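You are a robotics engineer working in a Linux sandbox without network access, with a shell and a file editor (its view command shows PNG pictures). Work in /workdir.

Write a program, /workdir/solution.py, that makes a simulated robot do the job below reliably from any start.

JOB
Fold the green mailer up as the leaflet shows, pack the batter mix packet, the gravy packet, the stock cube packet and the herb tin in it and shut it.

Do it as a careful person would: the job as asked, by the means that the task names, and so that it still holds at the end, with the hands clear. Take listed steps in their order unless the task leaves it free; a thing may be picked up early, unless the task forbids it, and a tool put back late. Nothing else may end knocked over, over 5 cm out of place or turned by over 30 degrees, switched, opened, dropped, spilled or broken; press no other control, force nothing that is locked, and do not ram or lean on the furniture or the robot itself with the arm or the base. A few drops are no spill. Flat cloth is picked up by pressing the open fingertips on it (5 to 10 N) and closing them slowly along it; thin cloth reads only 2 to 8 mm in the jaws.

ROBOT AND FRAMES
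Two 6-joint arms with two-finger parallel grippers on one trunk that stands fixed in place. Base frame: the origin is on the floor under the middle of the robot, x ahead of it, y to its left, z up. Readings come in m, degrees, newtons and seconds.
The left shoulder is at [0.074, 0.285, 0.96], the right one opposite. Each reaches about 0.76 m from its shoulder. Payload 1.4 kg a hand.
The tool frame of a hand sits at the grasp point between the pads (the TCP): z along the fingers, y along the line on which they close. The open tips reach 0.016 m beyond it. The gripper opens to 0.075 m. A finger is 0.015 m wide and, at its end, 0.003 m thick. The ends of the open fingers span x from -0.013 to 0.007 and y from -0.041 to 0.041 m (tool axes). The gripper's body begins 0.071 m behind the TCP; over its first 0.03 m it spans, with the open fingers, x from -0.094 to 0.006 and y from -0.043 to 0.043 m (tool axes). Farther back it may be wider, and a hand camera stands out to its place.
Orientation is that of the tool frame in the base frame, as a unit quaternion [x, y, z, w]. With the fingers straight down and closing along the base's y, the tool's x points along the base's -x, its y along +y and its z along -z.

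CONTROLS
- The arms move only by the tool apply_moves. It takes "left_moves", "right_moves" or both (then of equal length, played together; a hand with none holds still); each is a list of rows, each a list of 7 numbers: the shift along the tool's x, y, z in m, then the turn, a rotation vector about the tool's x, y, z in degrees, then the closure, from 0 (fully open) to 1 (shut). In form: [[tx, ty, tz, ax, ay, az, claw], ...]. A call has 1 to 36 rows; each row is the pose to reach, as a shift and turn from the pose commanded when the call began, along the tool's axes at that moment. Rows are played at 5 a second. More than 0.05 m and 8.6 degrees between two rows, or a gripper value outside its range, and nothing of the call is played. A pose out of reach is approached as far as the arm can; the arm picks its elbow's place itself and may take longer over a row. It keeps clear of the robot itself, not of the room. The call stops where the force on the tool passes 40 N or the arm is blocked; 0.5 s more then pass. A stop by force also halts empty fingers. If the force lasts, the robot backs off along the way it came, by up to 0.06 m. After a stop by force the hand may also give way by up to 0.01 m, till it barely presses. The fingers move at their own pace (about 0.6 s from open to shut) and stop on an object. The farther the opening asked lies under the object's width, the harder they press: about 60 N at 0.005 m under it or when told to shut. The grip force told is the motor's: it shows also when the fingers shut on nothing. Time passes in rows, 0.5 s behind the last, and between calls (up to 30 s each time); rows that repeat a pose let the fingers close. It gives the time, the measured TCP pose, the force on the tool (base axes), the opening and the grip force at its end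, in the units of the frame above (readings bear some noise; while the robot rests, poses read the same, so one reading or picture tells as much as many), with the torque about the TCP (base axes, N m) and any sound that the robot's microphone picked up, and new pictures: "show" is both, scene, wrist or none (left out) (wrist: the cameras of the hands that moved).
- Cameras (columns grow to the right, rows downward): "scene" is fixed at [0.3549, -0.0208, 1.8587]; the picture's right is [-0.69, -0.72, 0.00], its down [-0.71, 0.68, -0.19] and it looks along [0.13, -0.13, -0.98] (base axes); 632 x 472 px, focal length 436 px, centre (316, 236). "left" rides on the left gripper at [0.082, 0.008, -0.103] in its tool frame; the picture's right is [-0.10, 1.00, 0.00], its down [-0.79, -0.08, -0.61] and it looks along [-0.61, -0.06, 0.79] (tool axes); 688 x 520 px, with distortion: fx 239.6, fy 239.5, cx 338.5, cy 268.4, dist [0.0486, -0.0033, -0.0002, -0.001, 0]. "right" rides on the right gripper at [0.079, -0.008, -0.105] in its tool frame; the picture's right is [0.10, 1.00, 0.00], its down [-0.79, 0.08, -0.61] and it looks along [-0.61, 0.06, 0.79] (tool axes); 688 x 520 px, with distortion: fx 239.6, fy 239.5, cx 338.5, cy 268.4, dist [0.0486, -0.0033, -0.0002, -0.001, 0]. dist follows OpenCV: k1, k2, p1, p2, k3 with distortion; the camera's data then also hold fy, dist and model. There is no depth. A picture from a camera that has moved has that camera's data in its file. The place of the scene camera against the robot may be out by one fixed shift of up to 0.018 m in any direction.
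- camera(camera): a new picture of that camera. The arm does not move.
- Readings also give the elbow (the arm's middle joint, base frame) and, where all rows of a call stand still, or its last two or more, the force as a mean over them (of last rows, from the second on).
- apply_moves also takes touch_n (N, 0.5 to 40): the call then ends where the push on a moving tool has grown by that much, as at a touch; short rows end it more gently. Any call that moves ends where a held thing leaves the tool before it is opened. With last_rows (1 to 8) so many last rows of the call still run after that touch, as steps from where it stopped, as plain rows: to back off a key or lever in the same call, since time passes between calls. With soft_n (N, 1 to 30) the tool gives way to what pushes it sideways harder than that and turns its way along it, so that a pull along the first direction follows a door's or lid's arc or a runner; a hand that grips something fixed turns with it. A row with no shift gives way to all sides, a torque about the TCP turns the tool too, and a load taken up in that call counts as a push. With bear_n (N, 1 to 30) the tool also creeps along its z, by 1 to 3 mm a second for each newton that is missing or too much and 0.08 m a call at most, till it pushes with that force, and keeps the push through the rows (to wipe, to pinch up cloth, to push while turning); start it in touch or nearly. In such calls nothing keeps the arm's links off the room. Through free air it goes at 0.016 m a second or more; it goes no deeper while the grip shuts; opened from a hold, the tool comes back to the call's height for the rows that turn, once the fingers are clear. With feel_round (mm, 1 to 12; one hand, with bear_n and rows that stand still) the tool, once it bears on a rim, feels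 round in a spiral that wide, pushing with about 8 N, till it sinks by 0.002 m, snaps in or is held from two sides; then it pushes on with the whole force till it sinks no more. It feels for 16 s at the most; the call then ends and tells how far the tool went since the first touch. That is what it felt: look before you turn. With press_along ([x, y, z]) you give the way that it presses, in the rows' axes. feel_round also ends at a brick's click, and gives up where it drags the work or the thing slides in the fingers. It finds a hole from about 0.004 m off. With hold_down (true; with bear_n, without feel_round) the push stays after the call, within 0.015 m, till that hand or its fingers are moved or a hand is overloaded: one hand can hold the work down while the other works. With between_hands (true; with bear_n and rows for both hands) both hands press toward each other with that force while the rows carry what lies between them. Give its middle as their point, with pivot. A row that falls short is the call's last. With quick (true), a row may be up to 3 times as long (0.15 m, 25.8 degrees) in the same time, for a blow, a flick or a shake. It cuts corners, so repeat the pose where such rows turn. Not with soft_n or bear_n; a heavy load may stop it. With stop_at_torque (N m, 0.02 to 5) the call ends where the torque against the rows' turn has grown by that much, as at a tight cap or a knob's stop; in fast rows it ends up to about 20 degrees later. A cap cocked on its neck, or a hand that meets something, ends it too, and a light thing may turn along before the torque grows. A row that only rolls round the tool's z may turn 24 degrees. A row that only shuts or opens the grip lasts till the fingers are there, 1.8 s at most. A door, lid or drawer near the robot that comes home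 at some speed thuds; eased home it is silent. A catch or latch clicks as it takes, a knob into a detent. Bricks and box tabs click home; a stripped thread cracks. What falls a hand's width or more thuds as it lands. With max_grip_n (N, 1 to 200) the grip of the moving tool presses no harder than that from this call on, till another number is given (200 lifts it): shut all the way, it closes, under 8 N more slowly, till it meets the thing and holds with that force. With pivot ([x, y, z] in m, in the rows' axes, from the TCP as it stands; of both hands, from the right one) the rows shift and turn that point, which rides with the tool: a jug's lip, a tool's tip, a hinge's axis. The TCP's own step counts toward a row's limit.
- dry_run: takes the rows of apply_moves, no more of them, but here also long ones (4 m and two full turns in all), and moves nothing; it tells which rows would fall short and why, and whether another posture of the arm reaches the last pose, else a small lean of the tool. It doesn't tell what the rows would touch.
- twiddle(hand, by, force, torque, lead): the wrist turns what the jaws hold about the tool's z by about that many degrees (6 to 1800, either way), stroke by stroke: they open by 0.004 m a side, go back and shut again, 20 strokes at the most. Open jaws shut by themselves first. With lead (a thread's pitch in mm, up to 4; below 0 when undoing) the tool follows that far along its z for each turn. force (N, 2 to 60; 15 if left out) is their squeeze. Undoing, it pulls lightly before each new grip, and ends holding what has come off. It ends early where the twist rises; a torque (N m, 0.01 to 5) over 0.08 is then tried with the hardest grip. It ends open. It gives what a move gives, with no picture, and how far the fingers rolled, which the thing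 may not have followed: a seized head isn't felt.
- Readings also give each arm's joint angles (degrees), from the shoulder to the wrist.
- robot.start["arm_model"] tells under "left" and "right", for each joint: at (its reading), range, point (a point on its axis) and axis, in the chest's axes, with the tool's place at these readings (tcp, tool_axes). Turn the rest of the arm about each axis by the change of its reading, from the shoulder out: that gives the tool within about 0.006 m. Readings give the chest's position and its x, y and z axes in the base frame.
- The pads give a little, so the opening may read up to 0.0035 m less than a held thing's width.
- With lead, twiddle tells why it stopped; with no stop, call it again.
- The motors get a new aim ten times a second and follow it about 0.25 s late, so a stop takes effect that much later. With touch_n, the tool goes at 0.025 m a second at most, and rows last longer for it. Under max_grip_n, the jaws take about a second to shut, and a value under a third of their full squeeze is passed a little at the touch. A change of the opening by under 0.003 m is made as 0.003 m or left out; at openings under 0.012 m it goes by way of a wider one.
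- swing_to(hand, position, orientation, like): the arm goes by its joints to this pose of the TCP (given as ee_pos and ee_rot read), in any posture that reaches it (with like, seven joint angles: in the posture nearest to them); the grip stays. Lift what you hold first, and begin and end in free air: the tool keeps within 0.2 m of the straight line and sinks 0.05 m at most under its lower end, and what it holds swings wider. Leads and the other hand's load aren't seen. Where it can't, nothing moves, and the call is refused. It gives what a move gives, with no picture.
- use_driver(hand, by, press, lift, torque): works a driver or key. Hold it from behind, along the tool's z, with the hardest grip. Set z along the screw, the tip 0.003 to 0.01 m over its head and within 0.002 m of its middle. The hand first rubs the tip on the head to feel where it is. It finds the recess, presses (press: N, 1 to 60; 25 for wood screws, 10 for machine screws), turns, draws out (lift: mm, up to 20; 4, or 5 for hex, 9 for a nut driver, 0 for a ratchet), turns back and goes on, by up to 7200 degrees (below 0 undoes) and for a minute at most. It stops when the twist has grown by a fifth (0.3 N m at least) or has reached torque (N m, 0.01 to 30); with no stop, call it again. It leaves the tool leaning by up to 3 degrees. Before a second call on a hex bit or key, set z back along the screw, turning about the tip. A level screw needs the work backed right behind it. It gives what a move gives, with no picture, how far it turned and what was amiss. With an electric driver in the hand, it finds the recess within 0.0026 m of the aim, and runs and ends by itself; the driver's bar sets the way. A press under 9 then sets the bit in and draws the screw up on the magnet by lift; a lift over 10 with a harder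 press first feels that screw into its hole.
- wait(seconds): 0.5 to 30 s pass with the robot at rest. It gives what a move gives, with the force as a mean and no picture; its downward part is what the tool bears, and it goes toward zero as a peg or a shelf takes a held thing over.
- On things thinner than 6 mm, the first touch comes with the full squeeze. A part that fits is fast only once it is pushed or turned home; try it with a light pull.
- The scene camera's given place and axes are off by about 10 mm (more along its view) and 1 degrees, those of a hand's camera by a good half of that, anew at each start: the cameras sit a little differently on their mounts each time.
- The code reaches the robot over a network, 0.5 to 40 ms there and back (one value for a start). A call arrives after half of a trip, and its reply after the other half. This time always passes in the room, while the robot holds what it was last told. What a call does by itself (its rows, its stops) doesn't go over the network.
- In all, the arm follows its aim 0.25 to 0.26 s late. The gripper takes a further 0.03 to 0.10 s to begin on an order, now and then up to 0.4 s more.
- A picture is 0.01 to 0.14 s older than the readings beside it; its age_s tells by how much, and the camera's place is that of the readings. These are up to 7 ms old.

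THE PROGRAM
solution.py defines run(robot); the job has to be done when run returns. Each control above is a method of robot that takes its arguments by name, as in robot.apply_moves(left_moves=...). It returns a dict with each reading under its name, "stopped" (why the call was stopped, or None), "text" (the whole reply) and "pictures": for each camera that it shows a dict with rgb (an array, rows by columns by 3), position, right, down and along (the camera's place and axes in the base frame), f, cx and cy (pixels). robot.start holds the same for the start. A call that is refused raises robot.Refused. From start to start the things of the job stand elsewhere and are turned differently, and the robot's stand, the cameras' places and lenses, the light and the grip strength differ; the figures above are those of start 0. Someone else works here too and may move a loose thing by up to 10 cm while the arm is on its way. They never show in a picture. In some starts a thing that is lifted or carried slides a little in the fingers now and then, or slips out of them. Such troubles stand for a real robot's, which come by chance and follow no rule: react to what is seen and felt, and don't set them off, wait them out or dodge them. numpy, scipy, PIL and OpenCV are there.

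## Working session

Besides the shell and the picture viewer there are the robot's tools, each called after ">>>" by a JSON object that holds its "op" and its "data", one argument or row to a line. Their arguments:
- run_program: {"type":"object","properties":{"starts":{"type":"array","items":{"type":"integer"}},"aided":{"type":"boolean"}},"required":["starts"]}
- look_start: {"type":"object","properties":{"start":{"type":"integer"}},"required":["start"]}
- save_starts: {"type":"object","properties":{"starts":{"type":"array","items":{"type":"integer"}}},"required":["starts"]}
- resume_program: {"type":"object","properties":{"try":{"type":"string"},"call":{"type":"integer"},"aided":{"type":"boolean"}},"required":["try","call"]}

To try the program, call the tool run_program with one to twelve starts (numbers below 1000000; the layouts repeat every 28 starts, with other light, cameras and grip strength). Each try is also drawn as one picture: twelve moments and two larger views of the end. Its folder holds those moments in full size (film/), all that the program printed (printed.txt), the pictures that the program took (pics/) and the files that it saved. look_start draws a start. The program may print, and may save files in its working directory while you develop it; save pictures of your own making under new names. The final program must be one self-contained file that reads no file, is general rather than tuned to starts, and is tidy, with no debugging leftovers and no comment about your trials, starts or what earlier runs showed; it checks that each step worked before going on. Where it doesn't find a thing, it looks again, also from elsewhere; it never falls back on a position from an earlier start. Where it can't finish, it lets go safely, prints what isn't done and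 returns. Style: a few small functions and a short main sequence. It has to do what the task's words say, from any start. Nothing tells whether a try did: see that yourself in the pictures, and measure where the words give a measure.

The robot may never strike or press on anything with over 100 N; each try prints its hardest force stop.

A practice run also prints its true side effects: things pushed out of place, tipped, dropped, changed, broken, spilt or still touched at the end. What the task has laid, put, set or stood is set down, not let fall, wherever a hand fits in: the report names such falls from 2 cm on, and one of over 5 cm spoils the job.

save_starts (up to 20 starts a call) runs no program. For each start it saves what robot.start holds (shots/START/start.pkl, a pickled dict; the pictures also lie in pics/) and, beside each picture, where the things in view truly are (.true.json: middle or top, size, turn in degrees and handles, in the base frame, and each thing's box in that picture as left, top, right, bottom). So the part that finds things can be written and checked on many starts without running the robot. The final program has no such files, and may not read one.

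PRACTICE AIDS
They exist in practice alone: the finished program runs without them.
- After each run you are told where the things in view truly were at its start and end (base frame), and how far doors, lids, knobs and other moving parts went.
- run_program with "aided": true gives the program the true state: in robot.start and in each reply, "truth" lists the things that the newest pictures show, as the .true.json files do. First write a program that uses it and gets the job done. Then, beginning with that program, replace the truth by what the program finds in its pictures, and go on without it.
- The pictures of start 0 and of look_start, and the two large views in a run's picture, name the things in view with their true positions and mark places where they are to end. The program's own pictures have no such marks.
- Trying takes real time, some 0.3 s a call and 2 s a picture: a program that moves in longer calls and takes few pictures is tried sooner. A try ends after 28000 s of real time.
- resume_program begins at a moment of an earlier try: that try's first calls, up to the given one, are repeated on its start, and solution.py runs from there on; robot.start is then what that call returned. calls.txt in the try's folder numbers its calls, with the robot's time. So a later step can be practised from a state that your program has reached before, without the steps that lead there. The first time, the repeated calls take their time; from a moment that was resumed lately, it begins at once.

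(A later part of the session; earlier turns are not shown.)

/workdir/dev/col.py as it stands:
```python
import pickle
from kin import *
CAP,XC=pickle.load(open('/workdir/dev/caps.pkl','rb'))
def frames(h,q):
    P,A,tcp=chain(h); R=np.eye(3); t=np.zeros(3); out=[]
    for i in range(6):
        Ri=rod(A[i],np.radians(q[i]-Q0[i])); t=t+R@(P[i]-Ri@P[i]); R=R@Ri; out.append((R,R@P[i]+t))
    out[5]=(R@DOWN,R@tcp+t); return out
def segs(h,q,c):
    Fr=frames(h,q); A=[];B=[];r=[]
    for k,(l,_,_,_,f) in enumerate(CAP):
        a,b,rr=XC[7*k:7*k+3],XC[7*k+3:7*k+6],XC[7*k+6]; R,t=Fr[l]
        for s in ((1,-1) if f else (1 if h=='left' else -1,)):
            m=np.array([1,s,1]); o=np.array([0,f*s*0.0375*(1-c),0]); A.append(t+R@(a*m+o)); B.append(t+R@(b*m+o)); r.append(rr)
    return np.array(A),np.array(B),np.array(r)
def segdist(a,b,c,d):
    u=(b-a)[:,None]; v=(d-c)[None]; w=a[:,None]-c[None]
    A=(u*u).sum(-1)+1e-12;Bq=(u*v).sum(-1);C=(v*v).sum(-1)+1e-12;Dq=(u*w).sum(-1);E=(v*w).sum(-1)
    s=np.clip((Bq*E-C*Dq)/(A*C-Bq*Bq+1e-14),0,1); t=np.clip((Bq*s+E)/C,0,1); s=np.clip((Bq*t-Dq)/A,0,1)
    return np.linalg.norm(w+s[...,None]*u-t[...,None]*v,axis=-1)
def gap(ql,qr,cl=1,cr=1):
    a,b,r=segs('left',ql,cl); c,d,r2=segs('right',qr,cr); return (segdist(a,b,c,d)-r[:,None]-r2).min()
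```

```bash
cd /workdir; cat dev/wrap.py; cat dev/snaps.py; cat dev/ed.py; diff src_094/e_fold.py src/e_fold.py | head -150
```

```text
"""appended to the core for development runs: logging, saved views, checkpoints"""
import sys,os,pickle,traceback,time
sys.path.insert(0,'/workdir/dev')
from col import gap as _armgap
_TRUE={'front':'front wall','back':'back wall','lid':'lid','tuck':'tuck flap'}; _AB={'front':'F','back':'B','lid':'Lid','tuck':'Tk'}
for _h in SIDE:
    for _n,_a,_t in(('front ear','Fe','front ear'),('back ear','Be','back ear'),('wing','W','lid wing'),('outer','O','outer wall'),('top','T','wall top'),('inner','I','inner wall')):
        _TRUE[f'{_h} {_n}']=f'{_h} {_t}'; _AB[f'{_h} {_n}']=_h[0].upper()+_a
class _D: n=0; truth={}; shown={}; now={}; m=None; dep=0; t0=time.time(); where={}
def _log(*a):
    with open('log.txt','a') as f: print(*a,file=f)
def _f(v): return ' '.join(str(int(round(x))) for x in v)
def _tag():
    fr=sys._getframe(2); names=[]
    while fr:
        n=fr.f_code.co_name
        if not n.startswith(('_','<')) and n not in('move','until','run','grip'): names.append(n)
        if n=='run': break
        fr=fr.f_back
    return '<'.join(names[:2] if names and names[0] in('withdraw','press_on','travel','approach') else names[:1])
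class _Robot:
    def __init__(s,r): s.r=r; s.start=r.start; s.Refused=r.Refused; s.see(r.start)
    def see(s,r):
        _D.now={t['name'].replace('green mailer ',''):t for t in r.get('truth',[])}; _D.truth.update(_D.now)
    def __getattr__(s,k):
        def call(**kw):
            r=getattr(s.r,k)(**kw); _D.n+=1; s.see(r)
            for a,b in r.items():
                if 'out of reach' in a or 'leant' in a or a=='heard' or (a=='stopped' and b): _log(f'   !#{_D.n}',a[:40],str(b)[:110])
            if 'left_ee_pos' in r:
                g=_armgap(read_joints(r,'left'),read_joints(r,'right'),1-r['left_finger_gap']/.075,1-r['right_finger_gap']/.075)
                if g<.008: _log(f'   !#{_D.n} GAP',round(g*1000))
            return r
        return call
def _changes():
    t=''; m=_D.now.get('green mailer')
    if m:
        v=vec(m['centre'][0]*1000,m['centre'][1]*1000,m['yaw'])
        if _D.m is None: _D.m=v
        d=v-_D.m
        if abs(d).max()>1.9 or m['tilt']>2: t+=f" M+({_f(rz(-v[2])@vec(d[0],d[1],0)+d[2]*UP)} t{m['tilt']})"; _D.m=v
    for k,n in _TRUE.items():
        if n in _D.now and abs(_D.now[n]['now']-_D.shown.get(k,0))>1.9: _D.shown[k]=_D.now[n]['now']; t+=f" {_AB[k]}={_D.shown[k]:.0f}"
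    for n,x in _D.now.items():
        if 'packet' in n or 'tin' in n or 'tray' in n:
            v=vec(*(1000*vec(*x['centre'])-TABLE*UP),x.get('yaw',0),x.get('tilt',0))
            if abs(v-_D.where.setdefault(n,v)).max()>3: _D.where[n]=v; t+=f' {n[:5]}({_f(v)})'
    return t
def _state(arm):
    a,b=arm.aim(),arm.aim_at(arm.reading())
    return f"{arm.hand[0]}({_f(b.place)}) e({_f(b.place-a.place)}) F({_f(vec(*arm.rig.reply[arm.hand+'_contact_force'])@arm.rig.axes())}) g{arm.opening():.0f}"
_move,_grip,_update,_until,_near,_play=Rig.move,Arm.grip,Tracker.update,until,nearest_joints,Rig.play
def _m(s,paths,**k):
    _D.miss=0; _D.tag=_tag()
    try: _move(s,paths,**k)
    finally:
        c=_changes()
        if c or _D.miss or not _D.tag.startswith(('travel','withdraw')) or any(np.linalg.norm(a.felt_place()-a.aim().place)>14 for a in paths):
            _log(f'#{_D.n} {_D.tag}',' '.join(_state(a) for a in paths)+c,f'IK!{_D.miss:.0f}' if _D.miss else '')
def _p(s,orders,grip=None):
    _play(s,orders,grip)
    if any(v in getattr(_D,'tag','') for v in VERBOSE): _log(f'     #{_D.n}',' '.join(_state(a) for a in orders[0])+_changes())
def _g(s,*a,**k):
    _D.tag=''; _grip(s,*a,**k)
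    if not _tag().startswith('withdraw'): _log(f'#{_D.n} grip',_state(s)+_changes())
def _nj(hand,place,rot,point,errors):
    q=_near(hand,place,rot,point,errors); e=np.linalg.norm(turn_between(posture(hand,q+errors(q)).rot,rot))
    if e>1: _D.miss=max(getattr(_D,'miss',0),e)
    return q
def _u(T,views,unsure,touched):
    os.makedirs('v',exist_ok=True); t0=time.process_time()
    pack=lambda v:{**{k:(tuple(x) if k=='given' else x) for k,x in v.__dict__.items() if k not in('green','rgb')},'rgb':cv2.imencode('.png',v.rgb)[1]}
    pickle.dump(([pack(v) for v in views],{k:x for k,x in T.__dict__.items()},list(unsure),touched,_D.truth),open(f'v/{_D.n}.pkl','wb'))
    res=[]; st=Tracker.settle
    def spy(*a): res.append(st(*a)); return res[-1]
    tip=lambda v:(lambda P:rz(-T.frame()[1])@(P.tcp+P.rot@FINGERTIP-T.frame()[0]))(posture(v.camera,v.joints[v.camera]+T.joint_errors(v.camera,v.joints[v.camera])))
    a=tip(views[-1]) if views[-1].camera!='scene' else 0
    Tracker.settle=spy
    try: ok=_update(T,views,unsure,touched)
    finally: Tracker.settle=st
    t=f"#{_D.n} LOOK {''.join(v.camera[0] for v in views)} {' '.join(f'{x:.2f}' for x in res)}"
    if len(views)==1 and views[0].camera!='scene': t+=f' d({_f(tip(views[0])-a)})'
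    else: t+=f" at({_f(T['place'])})"
    m=_D.truth.get('green mailer')
    if m: t+=f" err({_f(T['place']-vec(m['centre'][0]*1000,m['centre'][1]*1000,m['yaw']))})"
    for k,n in _TRUE.items():
        tr=_D.truth.get(n,{}).get('now')
        if k in unsure or (tr is not None and abs(T[k][0]-tr)>7 and len(views)>1 and _AB[k][1:] not in('T','I')): t+=f" {_AB[k]}~{T[k][0]:.0f}"+(f"/{tr:.0f}" if tr is not None else '')
    _log(t+_changes()); return ok
def _save(rig,name):
    os.makedirs('st',exist_ok=True)
    arms={h:{k:(tuple(x) if k=='told' else x) for k,x in a.__dict__.items() if k!='rig'} for h,a in rig.arms.items()}
    own={k:x for k,x in rig.__dict__.items() if k not in('robot','arms','left','right','tracker')}; own['reply']={k:x for k,x in rig.reply.items() if k!='pictures'}
    pickle.dump((own,arms,rig.tracker.__dict__,_D.step,_D.n,_D.truth),open(f'st/{_D.n}.pkl','wb'))
    _log(f'== #{_D.n} {name} t={rig.reply["clock"]:.0f} real={time.time()-_D.t0:.0f}')
class _Halt(BaseException): pass
def until(rig,done,action,*args):
    def _act(*a):
        name=' '.join([action.__name__]+[x if isinstance(x,str) else x.hand for x in args if isinstance(x,(str,Arm))]+[str(a[-1])])
        _save(rig,name)
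        if STOP and re.search(STOP,name): raise _Halt
        action(*a)
    _act.__name__=action.__name__; _until(rig,done,_act,*args)
Rig.move,Arm.grip,Tracker.update,nearest_joints,Rig.play=_m,_g,_u,_nj,_p
def _load(rig,path):
    own,arms,T,first,_D.n,_D.truth=pickle.load(open(path,'rb')); rig.__dict__.update(own); rig.tracker.__dict__.update(T)
    for h,a in arms.items(): rig.arms[h].__dict__.update(a); rig.arms[h].told=Aim(*a['told'])
    _D.shown={k:_D.truth[n]['now'] for k,n in _TRUE.items() if n in _D.truth}; return first
def run(robot):
    rig=Rig(_Robot(robot)); first=_load(rig,RESUME) if RESUME else 0
    try:
        for _D.step in range(first,len(STEPS)):
            if _D.step in SKIP: continue
            if _D.step>first: _save(rig,'STEP '+STEPS[_D.step][0])
            STEPS[_D.step][1](rig)
        _save(rig,'END')
    except _Halt: pass
    except Exception as e: _log('EXC',repr(e),[(x.name,x.lineno) for x in traceback.extract_tb(e.__traceback__) if not x.name.startswith(('_','until'))][-4:])
    print(open('log.txt').read().strip().split('\n')[-1][:200])
RESUME=STOP=None; VERBOSE=(); SKIP=()
def mark(*names):
    "checkpoints before these functions"
    for n in names:
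        def _w(*a,_f0=globals()[n],_n=n):
            _save(a[0] if isinstance(a[0],Rig) else a[0].rig,'before '+_n)
            if STOP and re.search(STOP,'before '+_n): raise _Halt
            return _f0(*a)
        globals()[n]=_w
def snap(rig,name,cams=('scene','left','right')):
    "pictures for the developer alone"
    t={}
    for c in cams:
        im=rig.robot.camera(camera=c)['pictures'][c]['rgb']; t.update(_D.now); cv2.imwrite(f'snap_{name}_{c}.png',(im if c=='scene' else im[::-1,::-1])[...,::-1])
    _log('SNAP',name,' '.join(f"{_AB[k]}={t[n]['now']}" for k,n in _TRUE.items() if n in t))
import sys,glob,cv2; from vis import sheet
fs=[f for p in sys.argv[2:] for f in sorted(glob.glob(f'/workdir/runs/{sys.argv[1]}*/snap_{p}.png'))]; print(fs)
sheet([cv2.imread(f)[...,::-1] for f in fs],'snaps',cols=2 if len(fs)>1 else 1)
"""tiny edit helper: from ed import *; R('e_fold','old','new')"""
import glob
def path(k): return glob.glob(f'/workdir/src/{k}*.py')[0] if '/' not in k else k
def R(k,*pairs):
    p=path(k); s=open(p).read()
    for a,b in zip(pairs[::2],pairs[1::2]):
        if s.count(a)!=1: print('!! count',s.count(a),repr(a[:70]))
        s=s.replace(a,b)
    open(p,'w').write(s)
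def D(k,start,end,new):
    "replace from start up to (not including) end"
    p=path(k); s=open(p).read(); a=s.index(start); b=s.index(end,a+1) if end else len(s); open(p,'w').write(s[:a]+new+s[b:])
161,186c161,166
< def lift_edge(arm, crease, edge, push, top):
<     """Press on a flat panel's edge and draw it up by friction, while the other hand holds against that.
< 
<     The finger leaves the table slowly, so that it has slid against the edge before it rises.
<     """
<     def lifting(angle):
<         return Aim(edge + reach * (sin(angle) * UP - (1 - cos(angle)) * out),
<                    force=push * (np.interp(angle, [0, 22, 66], [0.1, 0.27, -0.27]) * UP
<                                  - np.interp(angle, [45, 66], [1, 0.7]) * out))
< 
<     def with_counter(aims):
<         return {arm: aims, arm.other: [Aim(force=holding - 0.6 * (aim.force @ out) * out) for aim in aims]}
< 
<     rig, panel, holding = arm.rig, PANELS[crease], arm.other.aim().force
<     out, rot = heading(panel.outward), lean((panel.outward + 90) % 180, panel.outward + 180, 8)
<     reach = (edge - vec(*panel.hinge, 0)) @ out
<     arm.lead_with(np.sign(rot[:, 1] @ out) * FULL_GAP / 2)
<     arm.approach(Aim(edge + 9 * out + 70 * UP, rot, FULL_GAP))
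<     edge = edge + touch_down(rig, {arm: Aim(edge + 9 * out)})[arm] * UP - 3 * out
<     rig.expect(crease, top / 2 - 3)
<     rig.move(with_counter([Aim(edge, force=-3 * out - 1.5 * UP)]), step=4, hold=0)
<     rig.move(with_counter([lifting(0), lifting(8)]), step=0.7, force_step=1, hold=0)
<     rig.move(with_counter([*map(lifting, np.linspace(14, top, 7))]), step=5, force_step=3, hold=5)
<     rig.move(with_counter([Aim(lifting(top).place + 15 * out - 20 * UP, force=NO_FORCE),
<                            Aim(edge + 18 * out + 35 * UP, force=NO_FORCE)]), step=10, force_step=5, hold=0)
<     arm.move(Aim(edge + 10 * out + 80 * UP), hold=0)
---
> def tip_up(arm, pivot, angle):
>     """Lift the gripped front wall, so that the mailer tips about a line across it. Gives the aim that sets it down."""
>     held, line = arm.aim(), vec(0, pivot, 0)
>     arm.move(Aim(force=NO_FORCE), Aim(line + rx(-angle) @ (held.place - line), rx(-angle) @ held.rot),
>              step=12, force_step=5, track=4, hold=2)
>     return held
195a176,186
>     """Press on the flat wall's edge and draw it up by friction, while the other hand holds against that.
> 
>     The finger leaves the table slowly, so that it has slid against the edge before it rises.
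>     """
>     def lifting(angle):
>         force = vec(0, np.interp(angle, [45, 66], [1, 0.7]), np.interp(angle, [0, 22, 66], [0.1, 0.27, -0.27]))
>         return Aim(edge + 61.5 * vec(0, 1 - cos(angle), sin(angle)), force=(12 + 1.5 * effort) * force)
> 
>     def with_counter(aims):
>         return {arm: aims, rig.right: [Aim(force=holding - vec(0, 0.6 * aim.force[1], 0)) for aim in aims]}
> 
197c188,198
<     lift_edge(rig.left, 'front', vec(-30, -131, 0), 12 + 1.5 * effort, 55)
---
>     arm, holding = rig.left, rig.right.aim().force
>     arm.lead_with(-FULL_GAP / 2)
>     arm.approach(Aim(vec(-30, -140, 70), lean(0, 90, 8), FULL_GAP))
>     edge = vec(-30, -128, touch_down(rig, {arm: Aim(vec(-30, -140, 0))})[arm])
>     rig.expect('front', 25)
>     rig.move(with_counter([Aim(edge, force=vec(0, 3, -1.5))]), step=4, hold=0)
>     rig.move(with_counter([lifting(0), lifting(8)]), step=0.7, force_step=1, hold=0)
>     rig.move(with_counter([*map(lifting, np.linspace(14, 55, 7))]), step=5, force_step=3, hold=5)
>     rig.move(with_counter([Aim(lifting(55).place - vec(0, 15, 20), force=NO_FORCE),
>                            Aim(edge + vec(0, -18, 35), force=NO_FORCE)]), step=10, force_step=5, hold=0)
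>     arm.move(Aim(edge + vec(0, -10, 80)), hold=0)
351a353,355
> WALL_LEAN = 24
> 
> 
355c359
<         return Aim(rig.shape({'back': angle}).point('left back ear', -147, 93.5), lean(90, 90, 38))
---
>         return Aim(rig.shape({'back': angle}).point('left back ear', -146, 103), lean(90, 90, 38))
362,366c366,368
<     arm.grip(0, 8)
<     arm.move(*(at(angle)._replace(force=vec(0, -1, -7)) for angle in np.linspace(start, 95 + 3 * effort, 3)),
<              step=5, force_step=4, track=2, hold=2)
<     arm.move(Aim(arm.felt_place()), hold=2, grip=50)
<     arm.move(Aim(force=-15 * UP), force_step=4, hold=2)
---
>     arm.grip(0, 14)
>     arm.move(*(at(angle)._replace(force=vec(0, -1, -5 - effort)) for angle in np.linspace(start, 91 + 3 * effort, 3)),
>              step=5, force_step=4, track=2, most=2, hold=2)
375,378c377,383
< def lift_side_edge(rig, arm, effort):
<     hold_for_side(arm)
<     lift_edge(arm, arm.hand + ' top', arm.mirrored(243, -10, 0), 9 + 1.5 * effort, 62)
<     rig.expect(arm.hand + ' outer', 3)
---
> SIDE_CREASING = (   # the angles of the outer wall, top and inner wall; the finger's lever, tilt, gap and force
>     (30, 10, 8, 42, 42, 0, 2), (45, 12, 9, 42, 33, 0, 2), (60, 10, 8, 40, 27, 0, 2), (75, 9, 7, 34, 25, 0, 2),
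>     (90, 12, 9, 30, 25, 0, 4), (90, 30, 11, 30, 25, 0, 6), (90, 55, 10, 30, 25, 0, 4))
> SIDE_ROLLING = (
>     (60, 30, 3, 42, 27, 15, 1), (75, 35, 5, 42, 25, 35, 2), (90, 42, 8, 42, 24, 54, 3), (90, 56, 10, 42, 24, 60, 3),
>     (90, 70, 10, 42, 20, 64, 4), (90, 86, 10, 42, 18, 66, 4), (90, 100, 10, 42, 15, 66, 4), (90, 100, 25, 42, 12, 63, 3),
>     (90, 96, 42, 42, 8, 58, 3), (90, 92, 60, 44, 4, 46, 3))
381,383c386,393
< def beside_wall(arm, tilt, outer_angle):
<     """Jaws across the side wall, the hand leaning forward to keep clear of the lid."""
<     return rx(np.interp(outer_angle, [30, 75], [0, 28])) @ lean(90, 90 + 90 * arm.side, tilt)
---
> def pushing_side(arm, outer_angle, top_angle, inner_angle, lever, tilt, gap=0, force=0):
>     """The jaws across a side wall, one finger pushing on its inner wall, the hand leaning clear of the lid."""
>     inner = arm.hand + ' inner'
>     shape = Shape({arm.hand + ' outer': outer_angle, arm.hand + ' top': top_angle, inner: inner_angle})
>     rot = rx(np.interp(outer_angle, [30, 75], [0, WALL_LEAN])) @ lean(90, 90 + 90 * arm.side, tilt)
>     place = shape.point(inner, arm.side * (180 + lever), np.interp(outer_angle, [30, 75], [-35, -12]), -2)
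>     return Aim(place - arm.side * gap / 2 * rot[:, 1], rot, gap, force * shape.inward(inner))
> 
384a395,398
> def expect_side(rig, arm, outer_angle, top_angle, inner_angle):
>     rig.expect(arm.hand + ' outer', outer_angle)
>     rig.tracker.assume(arm.hand + ' top', top_angle, 4)
>     rig.tracker.assume(arm.hand + ' inner', inner_angle, 4)
386,390d399
< def crease_outer_wall(rig, arm, effort):
<     """Reach under the side and raise it part of the way."""
<     def at(angle, reach, force):
<         shape = Shape({outer: angle})
<         return Aim(shape.point(outer, arm.side * (108 + reach), -25, -4), force=force * shape.inward(outer))
392,393c401,403
<     outer = arm.hand + ' outer'
<     until(rig, lambda: rig.shape().point(arm.hand + ' inner', arm.side * 243, 0)[2] > 18, lift_side_edge, arm)
---
> def crease_side(rig, arm, effort):
>     """Tip the mailer to get a finger under its flat side, push that upright, and start the fold at its top."""
>     under = pushing_side(arm, 4.5, 0, 0, 42, 50)
395,401c405,413
<     arm.approach(Aim(arm.mirrored(270, -25, 60), beside_wall(arm, 42, 0), 0))
<     arm.move(Aim(arm.mirrored(252, -25, 10)), step=12, track=3)
<     rig.expect(outer, 20)
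<     arm.move(at(3.5, 125, 0), at(5, 92, 0), at(12, 84, 2), at(22, 68, 4), at(32, 58, 5), at(42 + 5 * effort, 56, 4),
<              step=10, track=2, hold=4)
<     arm.move(at(25, 65, 0), at(10, 100, 0), Aim(arm.mirrored(255, -25, 35)), Aim(arm.mirrored(265, -25, 110)),
<              step=20, force_step=4, hold=0)
---
>     arm.approach(shifted(under, arm.mirrored(45, 0, 55)))
>     arm.move(shifted(under, arm.mirrored(40, 0, 2)), step=15, track=3)
>     held = tip_up(arm.other, 66.5, 20 + 2 * effort)
>     arm.move(shifted(under, arm.mirrored(-4 * effort, 0, 0)), step=10, track=3, most=2)
>     expect_side(rig, arm, 48, 26, 2)
>     rig.move({arm: [pushing_side(arm, 10, 4, 3, 42, 50, 0, 2)], arm.other: [held]}, step=8, force_step=3)
>     arm.move(*(pushing_side(arm, *row) for row in SIDE_CREASING), step=10, turn_step=8, track=3, hold=4)
>     arm.move(pushing_side(arm, 75, 30, 0, 38, 25), pushing_side(arm, 50, 15, 0, 42, 30), Aim(arm.mirrored(225, -30, 120)),
>              step=20, turn_step=8, force_step=4, hold=0)
406,419c418,439
<     def at(outer_angle, top_angle, inner_angle, tilt, gap, force):
<         shape = Shape({arm.hand + ' outer': outer_angle, arm.hand + ' top': top_angle, inner: inner_angle})
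<         rot = beside_wall(arm, tilt, outer_angle)
<         place = shape.point(inner, arm.side * 222, -12, -2) - arm.side * gap / 2 * rot[:, 1]
<         return Aim(place, rot, gap, force * shape.inward(inner))
< 
<     inner = arm.hand + ' inner'
<     arm.approach(Aim(arm.mirrored(270, -12, 90), beside_wall(arm, 42, 0), 0))
<     arm.move(Aim(arm.mirrored(250, -12, 50)), grip=15, hold=0)
```

```bash
cd /workdir; sed -n '/^WALL_LEAN/,/^def side_is_home/p' runs/095_start9/solution.py 2>/dev/null | head -150; ls runs/095_start9; cut -c1-200 runs/095_start9/log.txt | head -90
```

```text
calls.txt
film
film.png
log.txt
pics
printed.txt
solution.py
st
v
== #266 fold_side right 0 t=390 real=0
== #266 crease_outer_wall right 0 t=390 real=0
#268 LOOK l 0.86 d(-1 1 -1) err(6 -9 -1)
#270 grip_front l(-45 -65 42) e(0 2 1) F(0 0 1) g38 
#271 grip l(-44 -64 42) e(1 3 0) F(0 0 1) g2 M+(0 3 0 t0)
#272 grip_front l(-46 -65 41) e(-1 2 -1) F(-1 0 11) g2 
#274 LOOK r 0.91 d(2 -3 1) err(8 -7 -2)
     #275 r(268 -39 20) e(4 -4 -4) F(2 0 1) g0
     #276 r(263 -36 10) e(1 -1 -1) F(0 0 1) g0
#276 crease_outer_wall r(263 -36 10) e(1 -1 -1) F(0 0 1) g0 
#279 tip_up l(-41 -56 80) e(1 -2 0) F(0 -1 0) g2 M+(2 -3 0 t17) 
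     #280 r(236 -33 13) e(-1 2 4) F(1 -1 2) g0 M+(-1 0 0 t17)
     #281 r(226 -31 7) e(5 4 -1) F(4 -1 1) g0 M+(-9 -1 1 t16) F=91
#281 crease_outer_wall r(226 -31 7) e(5 4 -1) F(4 -1 1) g0 M+(0 0 0 t16) 
     #282 r(222 -33 24) e(3 2 -1) F(2 1 -2) g0 l(-49 -78 41) e(-7 -5 -1) F(-3 1 14) g2 M+(1 -3 0 t0) RO=10 RT=6 RI=6
#282 crease_outer_wall r(222 -33 24) e(3 2 -1) F(2 1 -2) g0 l(-49 -78 41) e(-7 -5 -1) F(-3 1 14) g2 
     #283 r(205 -34 55) e(-2 1 4) F(2 0 -2) g0 RO=19 RT=13 RI=12
     #284 r(191 -34 77) e(-3 -1 3) F(3 0 0) g0 RO=32
     #285 r(175 -32 90) e(-2 -4 0) F(2 0 -1) g0 RO=44 RT=10 RI=10
     #286 r(155 -23 100) e(-1 -5 -3) F(1 -1 -1) g15 RFe=88 RO=62 RT=8 RI=7
     #287 r(157 -20 100) e(1 -2 -3) F(1 -2 -1) g15
     #288 r(158 -19 100) e(2 -1 -3) F(0 0 -2) g15
#288 crease_outer_wall r(158 -19 100) e(2 -1 -3) F(0 0 -2) g15 
     #289 r(263 -28 116) e(-2 2 -4) F(0 0 -1) g0 RT=1 RI=1
#289 crease_outer_wall r(263 -28 116) e(-2 2 -4) F(0 0 -1) g0 
#290 travel<stand_back r(202 -43 146) e(2 -3 -4) F(1 -1 -1) g0 RO=29 
#292 LOOK sr 0.79 at(374 185 -90) err(5 -8 -1) RO~29/29
== #292 hold_back_upright 0 t=427 real=102
#293 withdraw<let_go l(-41 -62 42) e(-4 0 0) F(-1 1 0) g2 M+(2 4 0 t0) F=89 
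#297 LOOK l 0.94 d(-3 -2 2) err(5 -10 -1)
#300 hold_back_upright l(-109 46 46) e(-1 2 0) F(-1 -2 0) g34 
#301 grip l(-109 49 48) e(-1 5 2) F(0 -2 1) g3 M+(-5 3 1 t0) LBe=90
#307 hold_back_upright l(-109 22 27) e(0 0 2) F(0 -4 15) g3 B=89 LW=23 
#308 hold_back_upright l(-109 22 26) e(0 0 0) F(-1 0 10) g2 
#309 hold_back_upright l(-109 19 25) e(0 -3 -1) F(-1 1 12) g2 
#312 LOOK sr 0.81 at(382 187 -89) err(6 -9 -2) B~89/89
#314 LOOK r 0.92 d(0 -1 0) err(6 -9 -2)
     #315 r(260 -39 13) e(3 -4 -2) F(1 0 -1) g0
#315 roll_side r(260 -39 13) e(3 -4 -2) F(1 0 -1) g0 
     #316 r(240 -41 12) e(1 -6 0) F(2 -1 0) g0 RO=25
     #317 r(223 -35 10) e(1 0 0) F(1 -2 2) g0
     #318 r(212 -32 29) e(-3 3 2) F(0 0 -1) g0
     #319 r(206 -34 44) e(-3 1 1) F(0 0 -1) g0 RO=30
     #320 r(199 -33 64) e(-4 2 4) F(1 0 -1) g0 RO=38
     #321 r(191 -34 77) e(-3 -1 3) F(0 0 -1) g0 RO=44
     #322 r(181 -30 86) e(-1 -1 0) F(1 -1 -1) g0 RO=49 RT=4
     #323 r(175 -24 91) e(5 0 -4) F(1 -1 0) g6 RO=55 RI=4
     #324 r(155 -21 101) e(-1 -3 -2) F(1 -1 0) g15 RO=66 RT=5
     #325 r(142 -17 103) e(1 -4 -3) F(1 -1 -1) g25 RO=76
     #326 r(126 -10 106) e(1 -1 0) F(1 -1 0) g34 RBe=89 RO=87
     #327 r(109 -6 100) e(2 1 -3) F(6 -2 2) g42 RFe=90 RO=90 RT=18 RI=13
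     #328 r(102 -6 91) e(1 1 -2) F(4 -2 3) g53 RT=36
     #329 r(97 -6 82) e(3 1 0) F(2 -3 1) g59 RT=52
     #330 r(94 -7 67) e(3 0 -2) F(2 -1 3) g65 RT=76
     #331 r(97 -7 51) e(7 0 -5) F(1 -1 2) g65 RT=98
     #332 r(95 -7 47) e(1 1 2) F(0 -2 2) g65 RI=16
     #333 r(96 -7 39) e(-4 3 6) F(1 -2 2) g58 RI=33
     #334 r(104 -8 30) e(0 4 3) F(0 0 1) g33 RI=64
#334 roll_side r(104 -8 30) e(0 4 3) F(0 0 1) g33 
#335 seat_side r(100 -7 32) e(-4 5 0) F(3 -2 1) g21 M+(2 2 1 t0) RT=94 RI=69 
#336 seat_side r(100 -7 32) e(-4 5 0) F(4 -2 3) g21 
#337 seat_side r(100 -7 33) e(-4 5 1) F(5 -2 3) g21 RT=90 RI=74 
#338 seat_side r(100 -7 33) e(-4 5 1) F(5 -1 3) g20 RT=87 RI=77 
   !#339 right hand out of reach, approached as f row 1 (row 1: the arm can't take that pose from this posture; short by 0.0 m and 3.0 degrees)
#344 withdraw<let_go l(-103 24 103) e(0 6 3) F(0 -1 -1) g29 LFe=83 LBe=85 RI=80 
#347 withdraw<let_go r(99 -4 109) e(-1 1 0) F(1 0 -2) g46 M+(-11 -9 -7 t0) RBe=84 RO=51 RT=56 RI=46 
#352 LOOK slr 0.75 at(377 195 -95) err(7 -11 -1) B~71/89 RO~90/51
== #352 fold_side right 1 t=504 real=257
== #352 hold_back_upright 0 t=504 real=257
#353 travel<approach l(-109 8 109) e(0 0 1) F(-1 2 -1) g34 B=70 
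#354 LOOK l 0.88 d(-1 2 2) err(7 -12 -1)
#356 hold_back_upright l(-109 32 37) e(0 -4 -4) F(0 -2 1) g34 
#357 grip l(-109 35 39) e(0 -1 -2) F(0 -1 1) g3 M+(-3 1 1 t0) LBe=90
#362 hold_back_upright l(-110 22 26) e(-1 0 1) F(0 -1 10) g3 B=86 
#363 hold_back_upright l(-110 22 26) e(0 0 0) F(-1 2 9) g2 
#364 hold_back_upright l(-109 19 24) e(0 -3 -2) F(0 3 14) g2 
#367 LOOK sr 0.85 at(379 198 -94) err(8 -11 -1) B~87/86 RFe~82/89 RO~89/50
#369 LOOK r 0.79 d(1 1 0) err(8 -10 -1)
     #370 r(250 -43 51) e(3 -8 -2) F(0 -1 1) g0
#370 roll_side r(250 -43 51) e(3 -8 -2) F(0 -1 1) g0 
     #371 r(233 -40 48) e(3 -5 -2) F(0 0 1) g0
     #372 r(213 -36 49) e(1 -1 1) F(1 -1 0) g0
     #373 r(195 -30 69) e(-9 5 7) F(-1 0 0) g0
     #374 r(186 -32 80) e(-7 1 6) F(0 0 -1) g0
     #375 r(180 -28 88) e(-3 1 3) F(0 1 -2) g0
     #376 r(172 -24 93) e(2 1 -2) F(0 0 -2) g6
     #377 r(153 -18 105) e(-3 1 2) F(0 1 -2) g15
     #378 r(143 -17 104) e(2 -5 -2) F(2 0 0) g25
     #379 r(128 -10 99) e(4 -1 -7) F(2 -1 0) g34
     #380 r(109 -9 99) e(2 -2 -4) F(2 -1 0) g42
```

```bash
cd /workdir; grep -n "^def " dev/ops.py; sed -n '/^def hold_back_upright/,/^def flatten_left_wing/p' runs/095_start9/solution.py
```

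```text
2:def hd(a): return np.array([cosd(a),sind(a),0])
34:def pinch(b,h,A,d,roll,rot,N=14,grip=8,xl=0):
38:def reframe(b,o=None,yaw=None):
42:def goto(b,h,P,R,claw=None,tag='goto'):
45:def hold(b,h,P,R,N=16):
48:def release(b,h,d=(0,0,90)):
50:def guard(f):
56:def raise_wall(b,h,A,d,roll,rot,N=14,grip=8,xl=0,tries=3):
63:def back_wall(b,top=143):
84:def front_wall(b,top=139,X=-30):
98:def slerp(Ra,Rb,f): return Ra@rv(f*Rot.from_matrix(Ra.T@Rb).as_rotvec(degrees=True))
99:def onp(n,x,y,off,ang):
101:def angs(b): return {**getattr(b,'A0',{}),**{v:b.truth[k]['now'] for k,v in SHORT.items() if k in b.truth},**eval('dict(%s)'%os.environ.get('ANG',''))}
102:def base_hold(b,h,N=11):
104:def ear(b,n,E1=142,rho=24,e=44):
113:def roll_path(s,phi0,Y=-14,l=46):
121:def side_wall(b,s):
127:def grip_front(b,h,F=84,N=6,X=60,tilt=25):
133:def let_go(b,h,up=90):
136:def carry(b,h,o,yaw=-90):
139:def back_ear(b,s):
147:def hold_back(b,B=87,N=7):
154:def roll2(s,I0,Y=-10,beta=24,P=3,Q=2.5):
163:def pinch2(b,h,E,d,roll,rot,N=16,grip=9,xl=0,over=5,leave=True,y=20,need=0):
176:def natural(b,h,P,roll=0,t0=0):
179:def slide(b,o,yaw=-90,sy=1):
191:def back_wall2(b,top=143):
210:def front_wall2(b,top=139,X=-30):
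223:def edge_lift(b,s,holder,Y=-10,f=8,top=42):
231:def roll3(s,O0,Y=-12,beta=28):
240:def side_wall3(b,s,O0):
245:def roll4(s,O0,Y=-10,beta=33,l0=15):
257:def side_wall4(b,s,O0):
262:def press_ears(b,N=14):
270:def press_top(b,s,N=(8,14,20)):
275:def seat(b,s):
281:def edge_lift2(b,s,holder,Y=-10,f=8):
290:def roll5(s,T0,Y=-12,beta=28):
300:def side_wall5(b,s,T0):
305:def roll6(s,Y=-12,beta=28):
320:def side_wall6(b,s):
325:def wing_back(b,Y=102):
329:def wing(b,s,W1=155,d=45,u=70,back=18):
341:def tk(L,T,f=0,t=42,X=-35,off=-4):
343:def ld(L,f=0,r=65,X=55,off=-3):
345:def close_lid(b):
353:def tuck_in(b):
362:def lid_grip(b,top=55,X=-35):
371:def lid_down(b):
376:def tuck_in(b):
385:def lid_take(b,L=48):
392:def tuck_in(b):
400:def tk2(L,T,f=0,t=42,X=35,off=-4,dz=0):
402:def hold_top(b,N=18,Y=25):
406:def shut2(b):
418:def shut3(b):
429:def tpt(L,T,t,X,off):
431:def twist(b,X=10):
441:def overtuck(b,X=10,top=150):
448:def lpt(L,r,X,off):
450:def straddle(b,X=25):
462:def fork(b,X=25,top=140):
def hold_back_upright(rig, effort):
    """Pull the back wall up by its left ear, and press that ear down on the floor."""
    def at(angle):
        return Aim(rig.shape({'back': angle}).point('left back ear', -147, 93.5), lean(90, 90, 38))

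    arm = rig.left
    let_go(rig)
    arm.approach(shifted(at(rig.angle('back')), vec(0, -28, 68))._replace(gap=34))
    start = min(rig.angle('back'), 75)
    arm.move(at(start), step=15, track=3)
    arm.grip(0, 8)
    arm.move(*(at(angle)._replace(force=vec(0, -1, -7)) for angle in np.linspace(start, 95 + 3 * effort, 3)),
             step=5, force_step=4, track=2, hold=2)
    arm.move(Aim(arm.felt_place()), hold=2, grip=50)
    arm.move(Aim(force=-15 * UP), force_step=4, hold=2)
    rig.expect('back', 89)


def hold_for_side(arm):
    if not arm.other.is_pressing():
        grip_front(arm.other, 45, 14)


def pushing_side(arm, outer_angle, top_angle, inner_angle, tilt, gap, force):
    """The jaws across a side wall, one finger pushing on its inner wall, the hand leaning clear of the lid."""
    inner = arm.hand + ' inner'
    shape = Shape({arm.hand + ' outer': outer_angle, arm.hand + ' top': top_angle, inner: inner_angle})
    rot = rx(np.interp(outer_angle, [30, 75], [0, 28])) @ lean(90, 90 + 90 * arm.side, tilt)
    place = shape.point(inner, arm.side * 222, np.interp(outer_angle, [30, 75], [-35, -12]), -2)
    return Aim(place - arm.side * gap / 2 * rot[:, 1], rot, gap, force * shape.inward(inner))


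SIDE_RAISING = ((30, 10, 8, 42, 0, 2), (45, 12, 9, 33, 0, 2), (60, 14, 9, 27, 15, 2.5))
SIDE_BENDING = ((75, 15, 10, 24, 30, 2.5), (90, 18, 10, 25, 42, 4), (90, 35, 10, 24, 54, 5), (90, 52, 10, 24, 59, 4),
                (90, 70, 10, 20, 64, 4), (90, 86, 10, 18, 66, 4), (90, 100, 10, 15, 66, 4), (90, 100, 25, 12, 63, 3),
                (90, 96, 42, 8, 58, 3), (90, 90, 60, 5, 46, 3), (90, 86, 78, 1, 32, 3))


def crease_outer_wall(rig, arm, effort):
    """Tip the mailer to get a finger under its flat side, and raise that part of the way."""
    under = pushing_side(arm, 4.5, 0, 0, 50, 0, 0)
    hold_for_side(arm)
    arm.approach(shifted(under, arm.mirrored(45, 0, 55)))
    arm.move(shifted(under, arm.mirrored(40, 0, 2)), step=15, track=3)
    held = tip_up(arm.other, 66.5, 17 + 2 * effort)
    arm.move(shifted(under, arm.mirrored(-4 * effort, 0, 0)), step=10, track=3, most=2)
    rig.expect(arm.hand + ' outer', 30)
    rig.move({arm: [pushing_side(arm, 10, 4, 3, 50, 0, 2)], arm.other: [held]}, step=8, force_step=3)
    arm.move(*(pushing_side(arm, *row) for row in SIDE_RAISING), step=10, track=3, hold=4)
    arm.move(pushing_side(arm, 35, 0, 0, 42, 0, 0), Aim(arm.mirrored(260, -30, 50)), Aim(arm.mirrored(265, -30, 120)),
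             step=20, turn_step=8, force_step=4, hold=0)


def roll_side(rig, arm):
    """Push the side up by its inner wall, and bend that over the ears between the open jaws."""
    under = pushing_side(arm, np.clip(rig.angle(arm.hand + ' outer') - 20, 4.5, 25), 0, 0, 46, 0, 0)
    arm.approach(under._replace(place=arm.mirrored(270, -35, 90)))
    arm.move(shifted(under, arm.mirrored(35, 0, 5)), grip=15, hold=0)
    arm.move(under, *(pushing_side(arm, *row) for row in SIDE_RAISING + SIDE_BENDING),
             step=10, turn_step=8, track=2, hold=0)


def seat_side(rig, arm):
    """Squeeze the doubled wall, stroke it down between the jaws, and press on its top, till both tabs have clicked."""
    for squeeze in (25, 35, 45, 55):
        arm.move(Aim(arm.mirrored(104, -12, 32), lean(90, 90, 28), 0, NO_FORCE), step=4, hold=6, grip=squeeze)
        if arm.opening() < 12:
            break
    for part, angle in ((' outer', 90), (' top', 81), (' inner', 98)):
        rig.tracker.assume(arm.hand + part, angle, 3)
    arm.grip(18, rows=3)
    arm.move(Aim(arm.mirrored(105, -10, 38)), step=10, track=2)
    arm.grip(0, 8)
    arm.move(Aim(arm.mirrored(105, -10, 22)), step=2, hold=2)
    arm.withdraw(gap=38)
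    if rig.clicks[arm.hand] < 2:
        press_on(arm, Aim(arm.mirrored(102, -5, 70), lean(180, 90 + 90 * arm.side, 20), 38), 16)
        arm.withdraw()


def flatten_left_wing(rig, effort):
```

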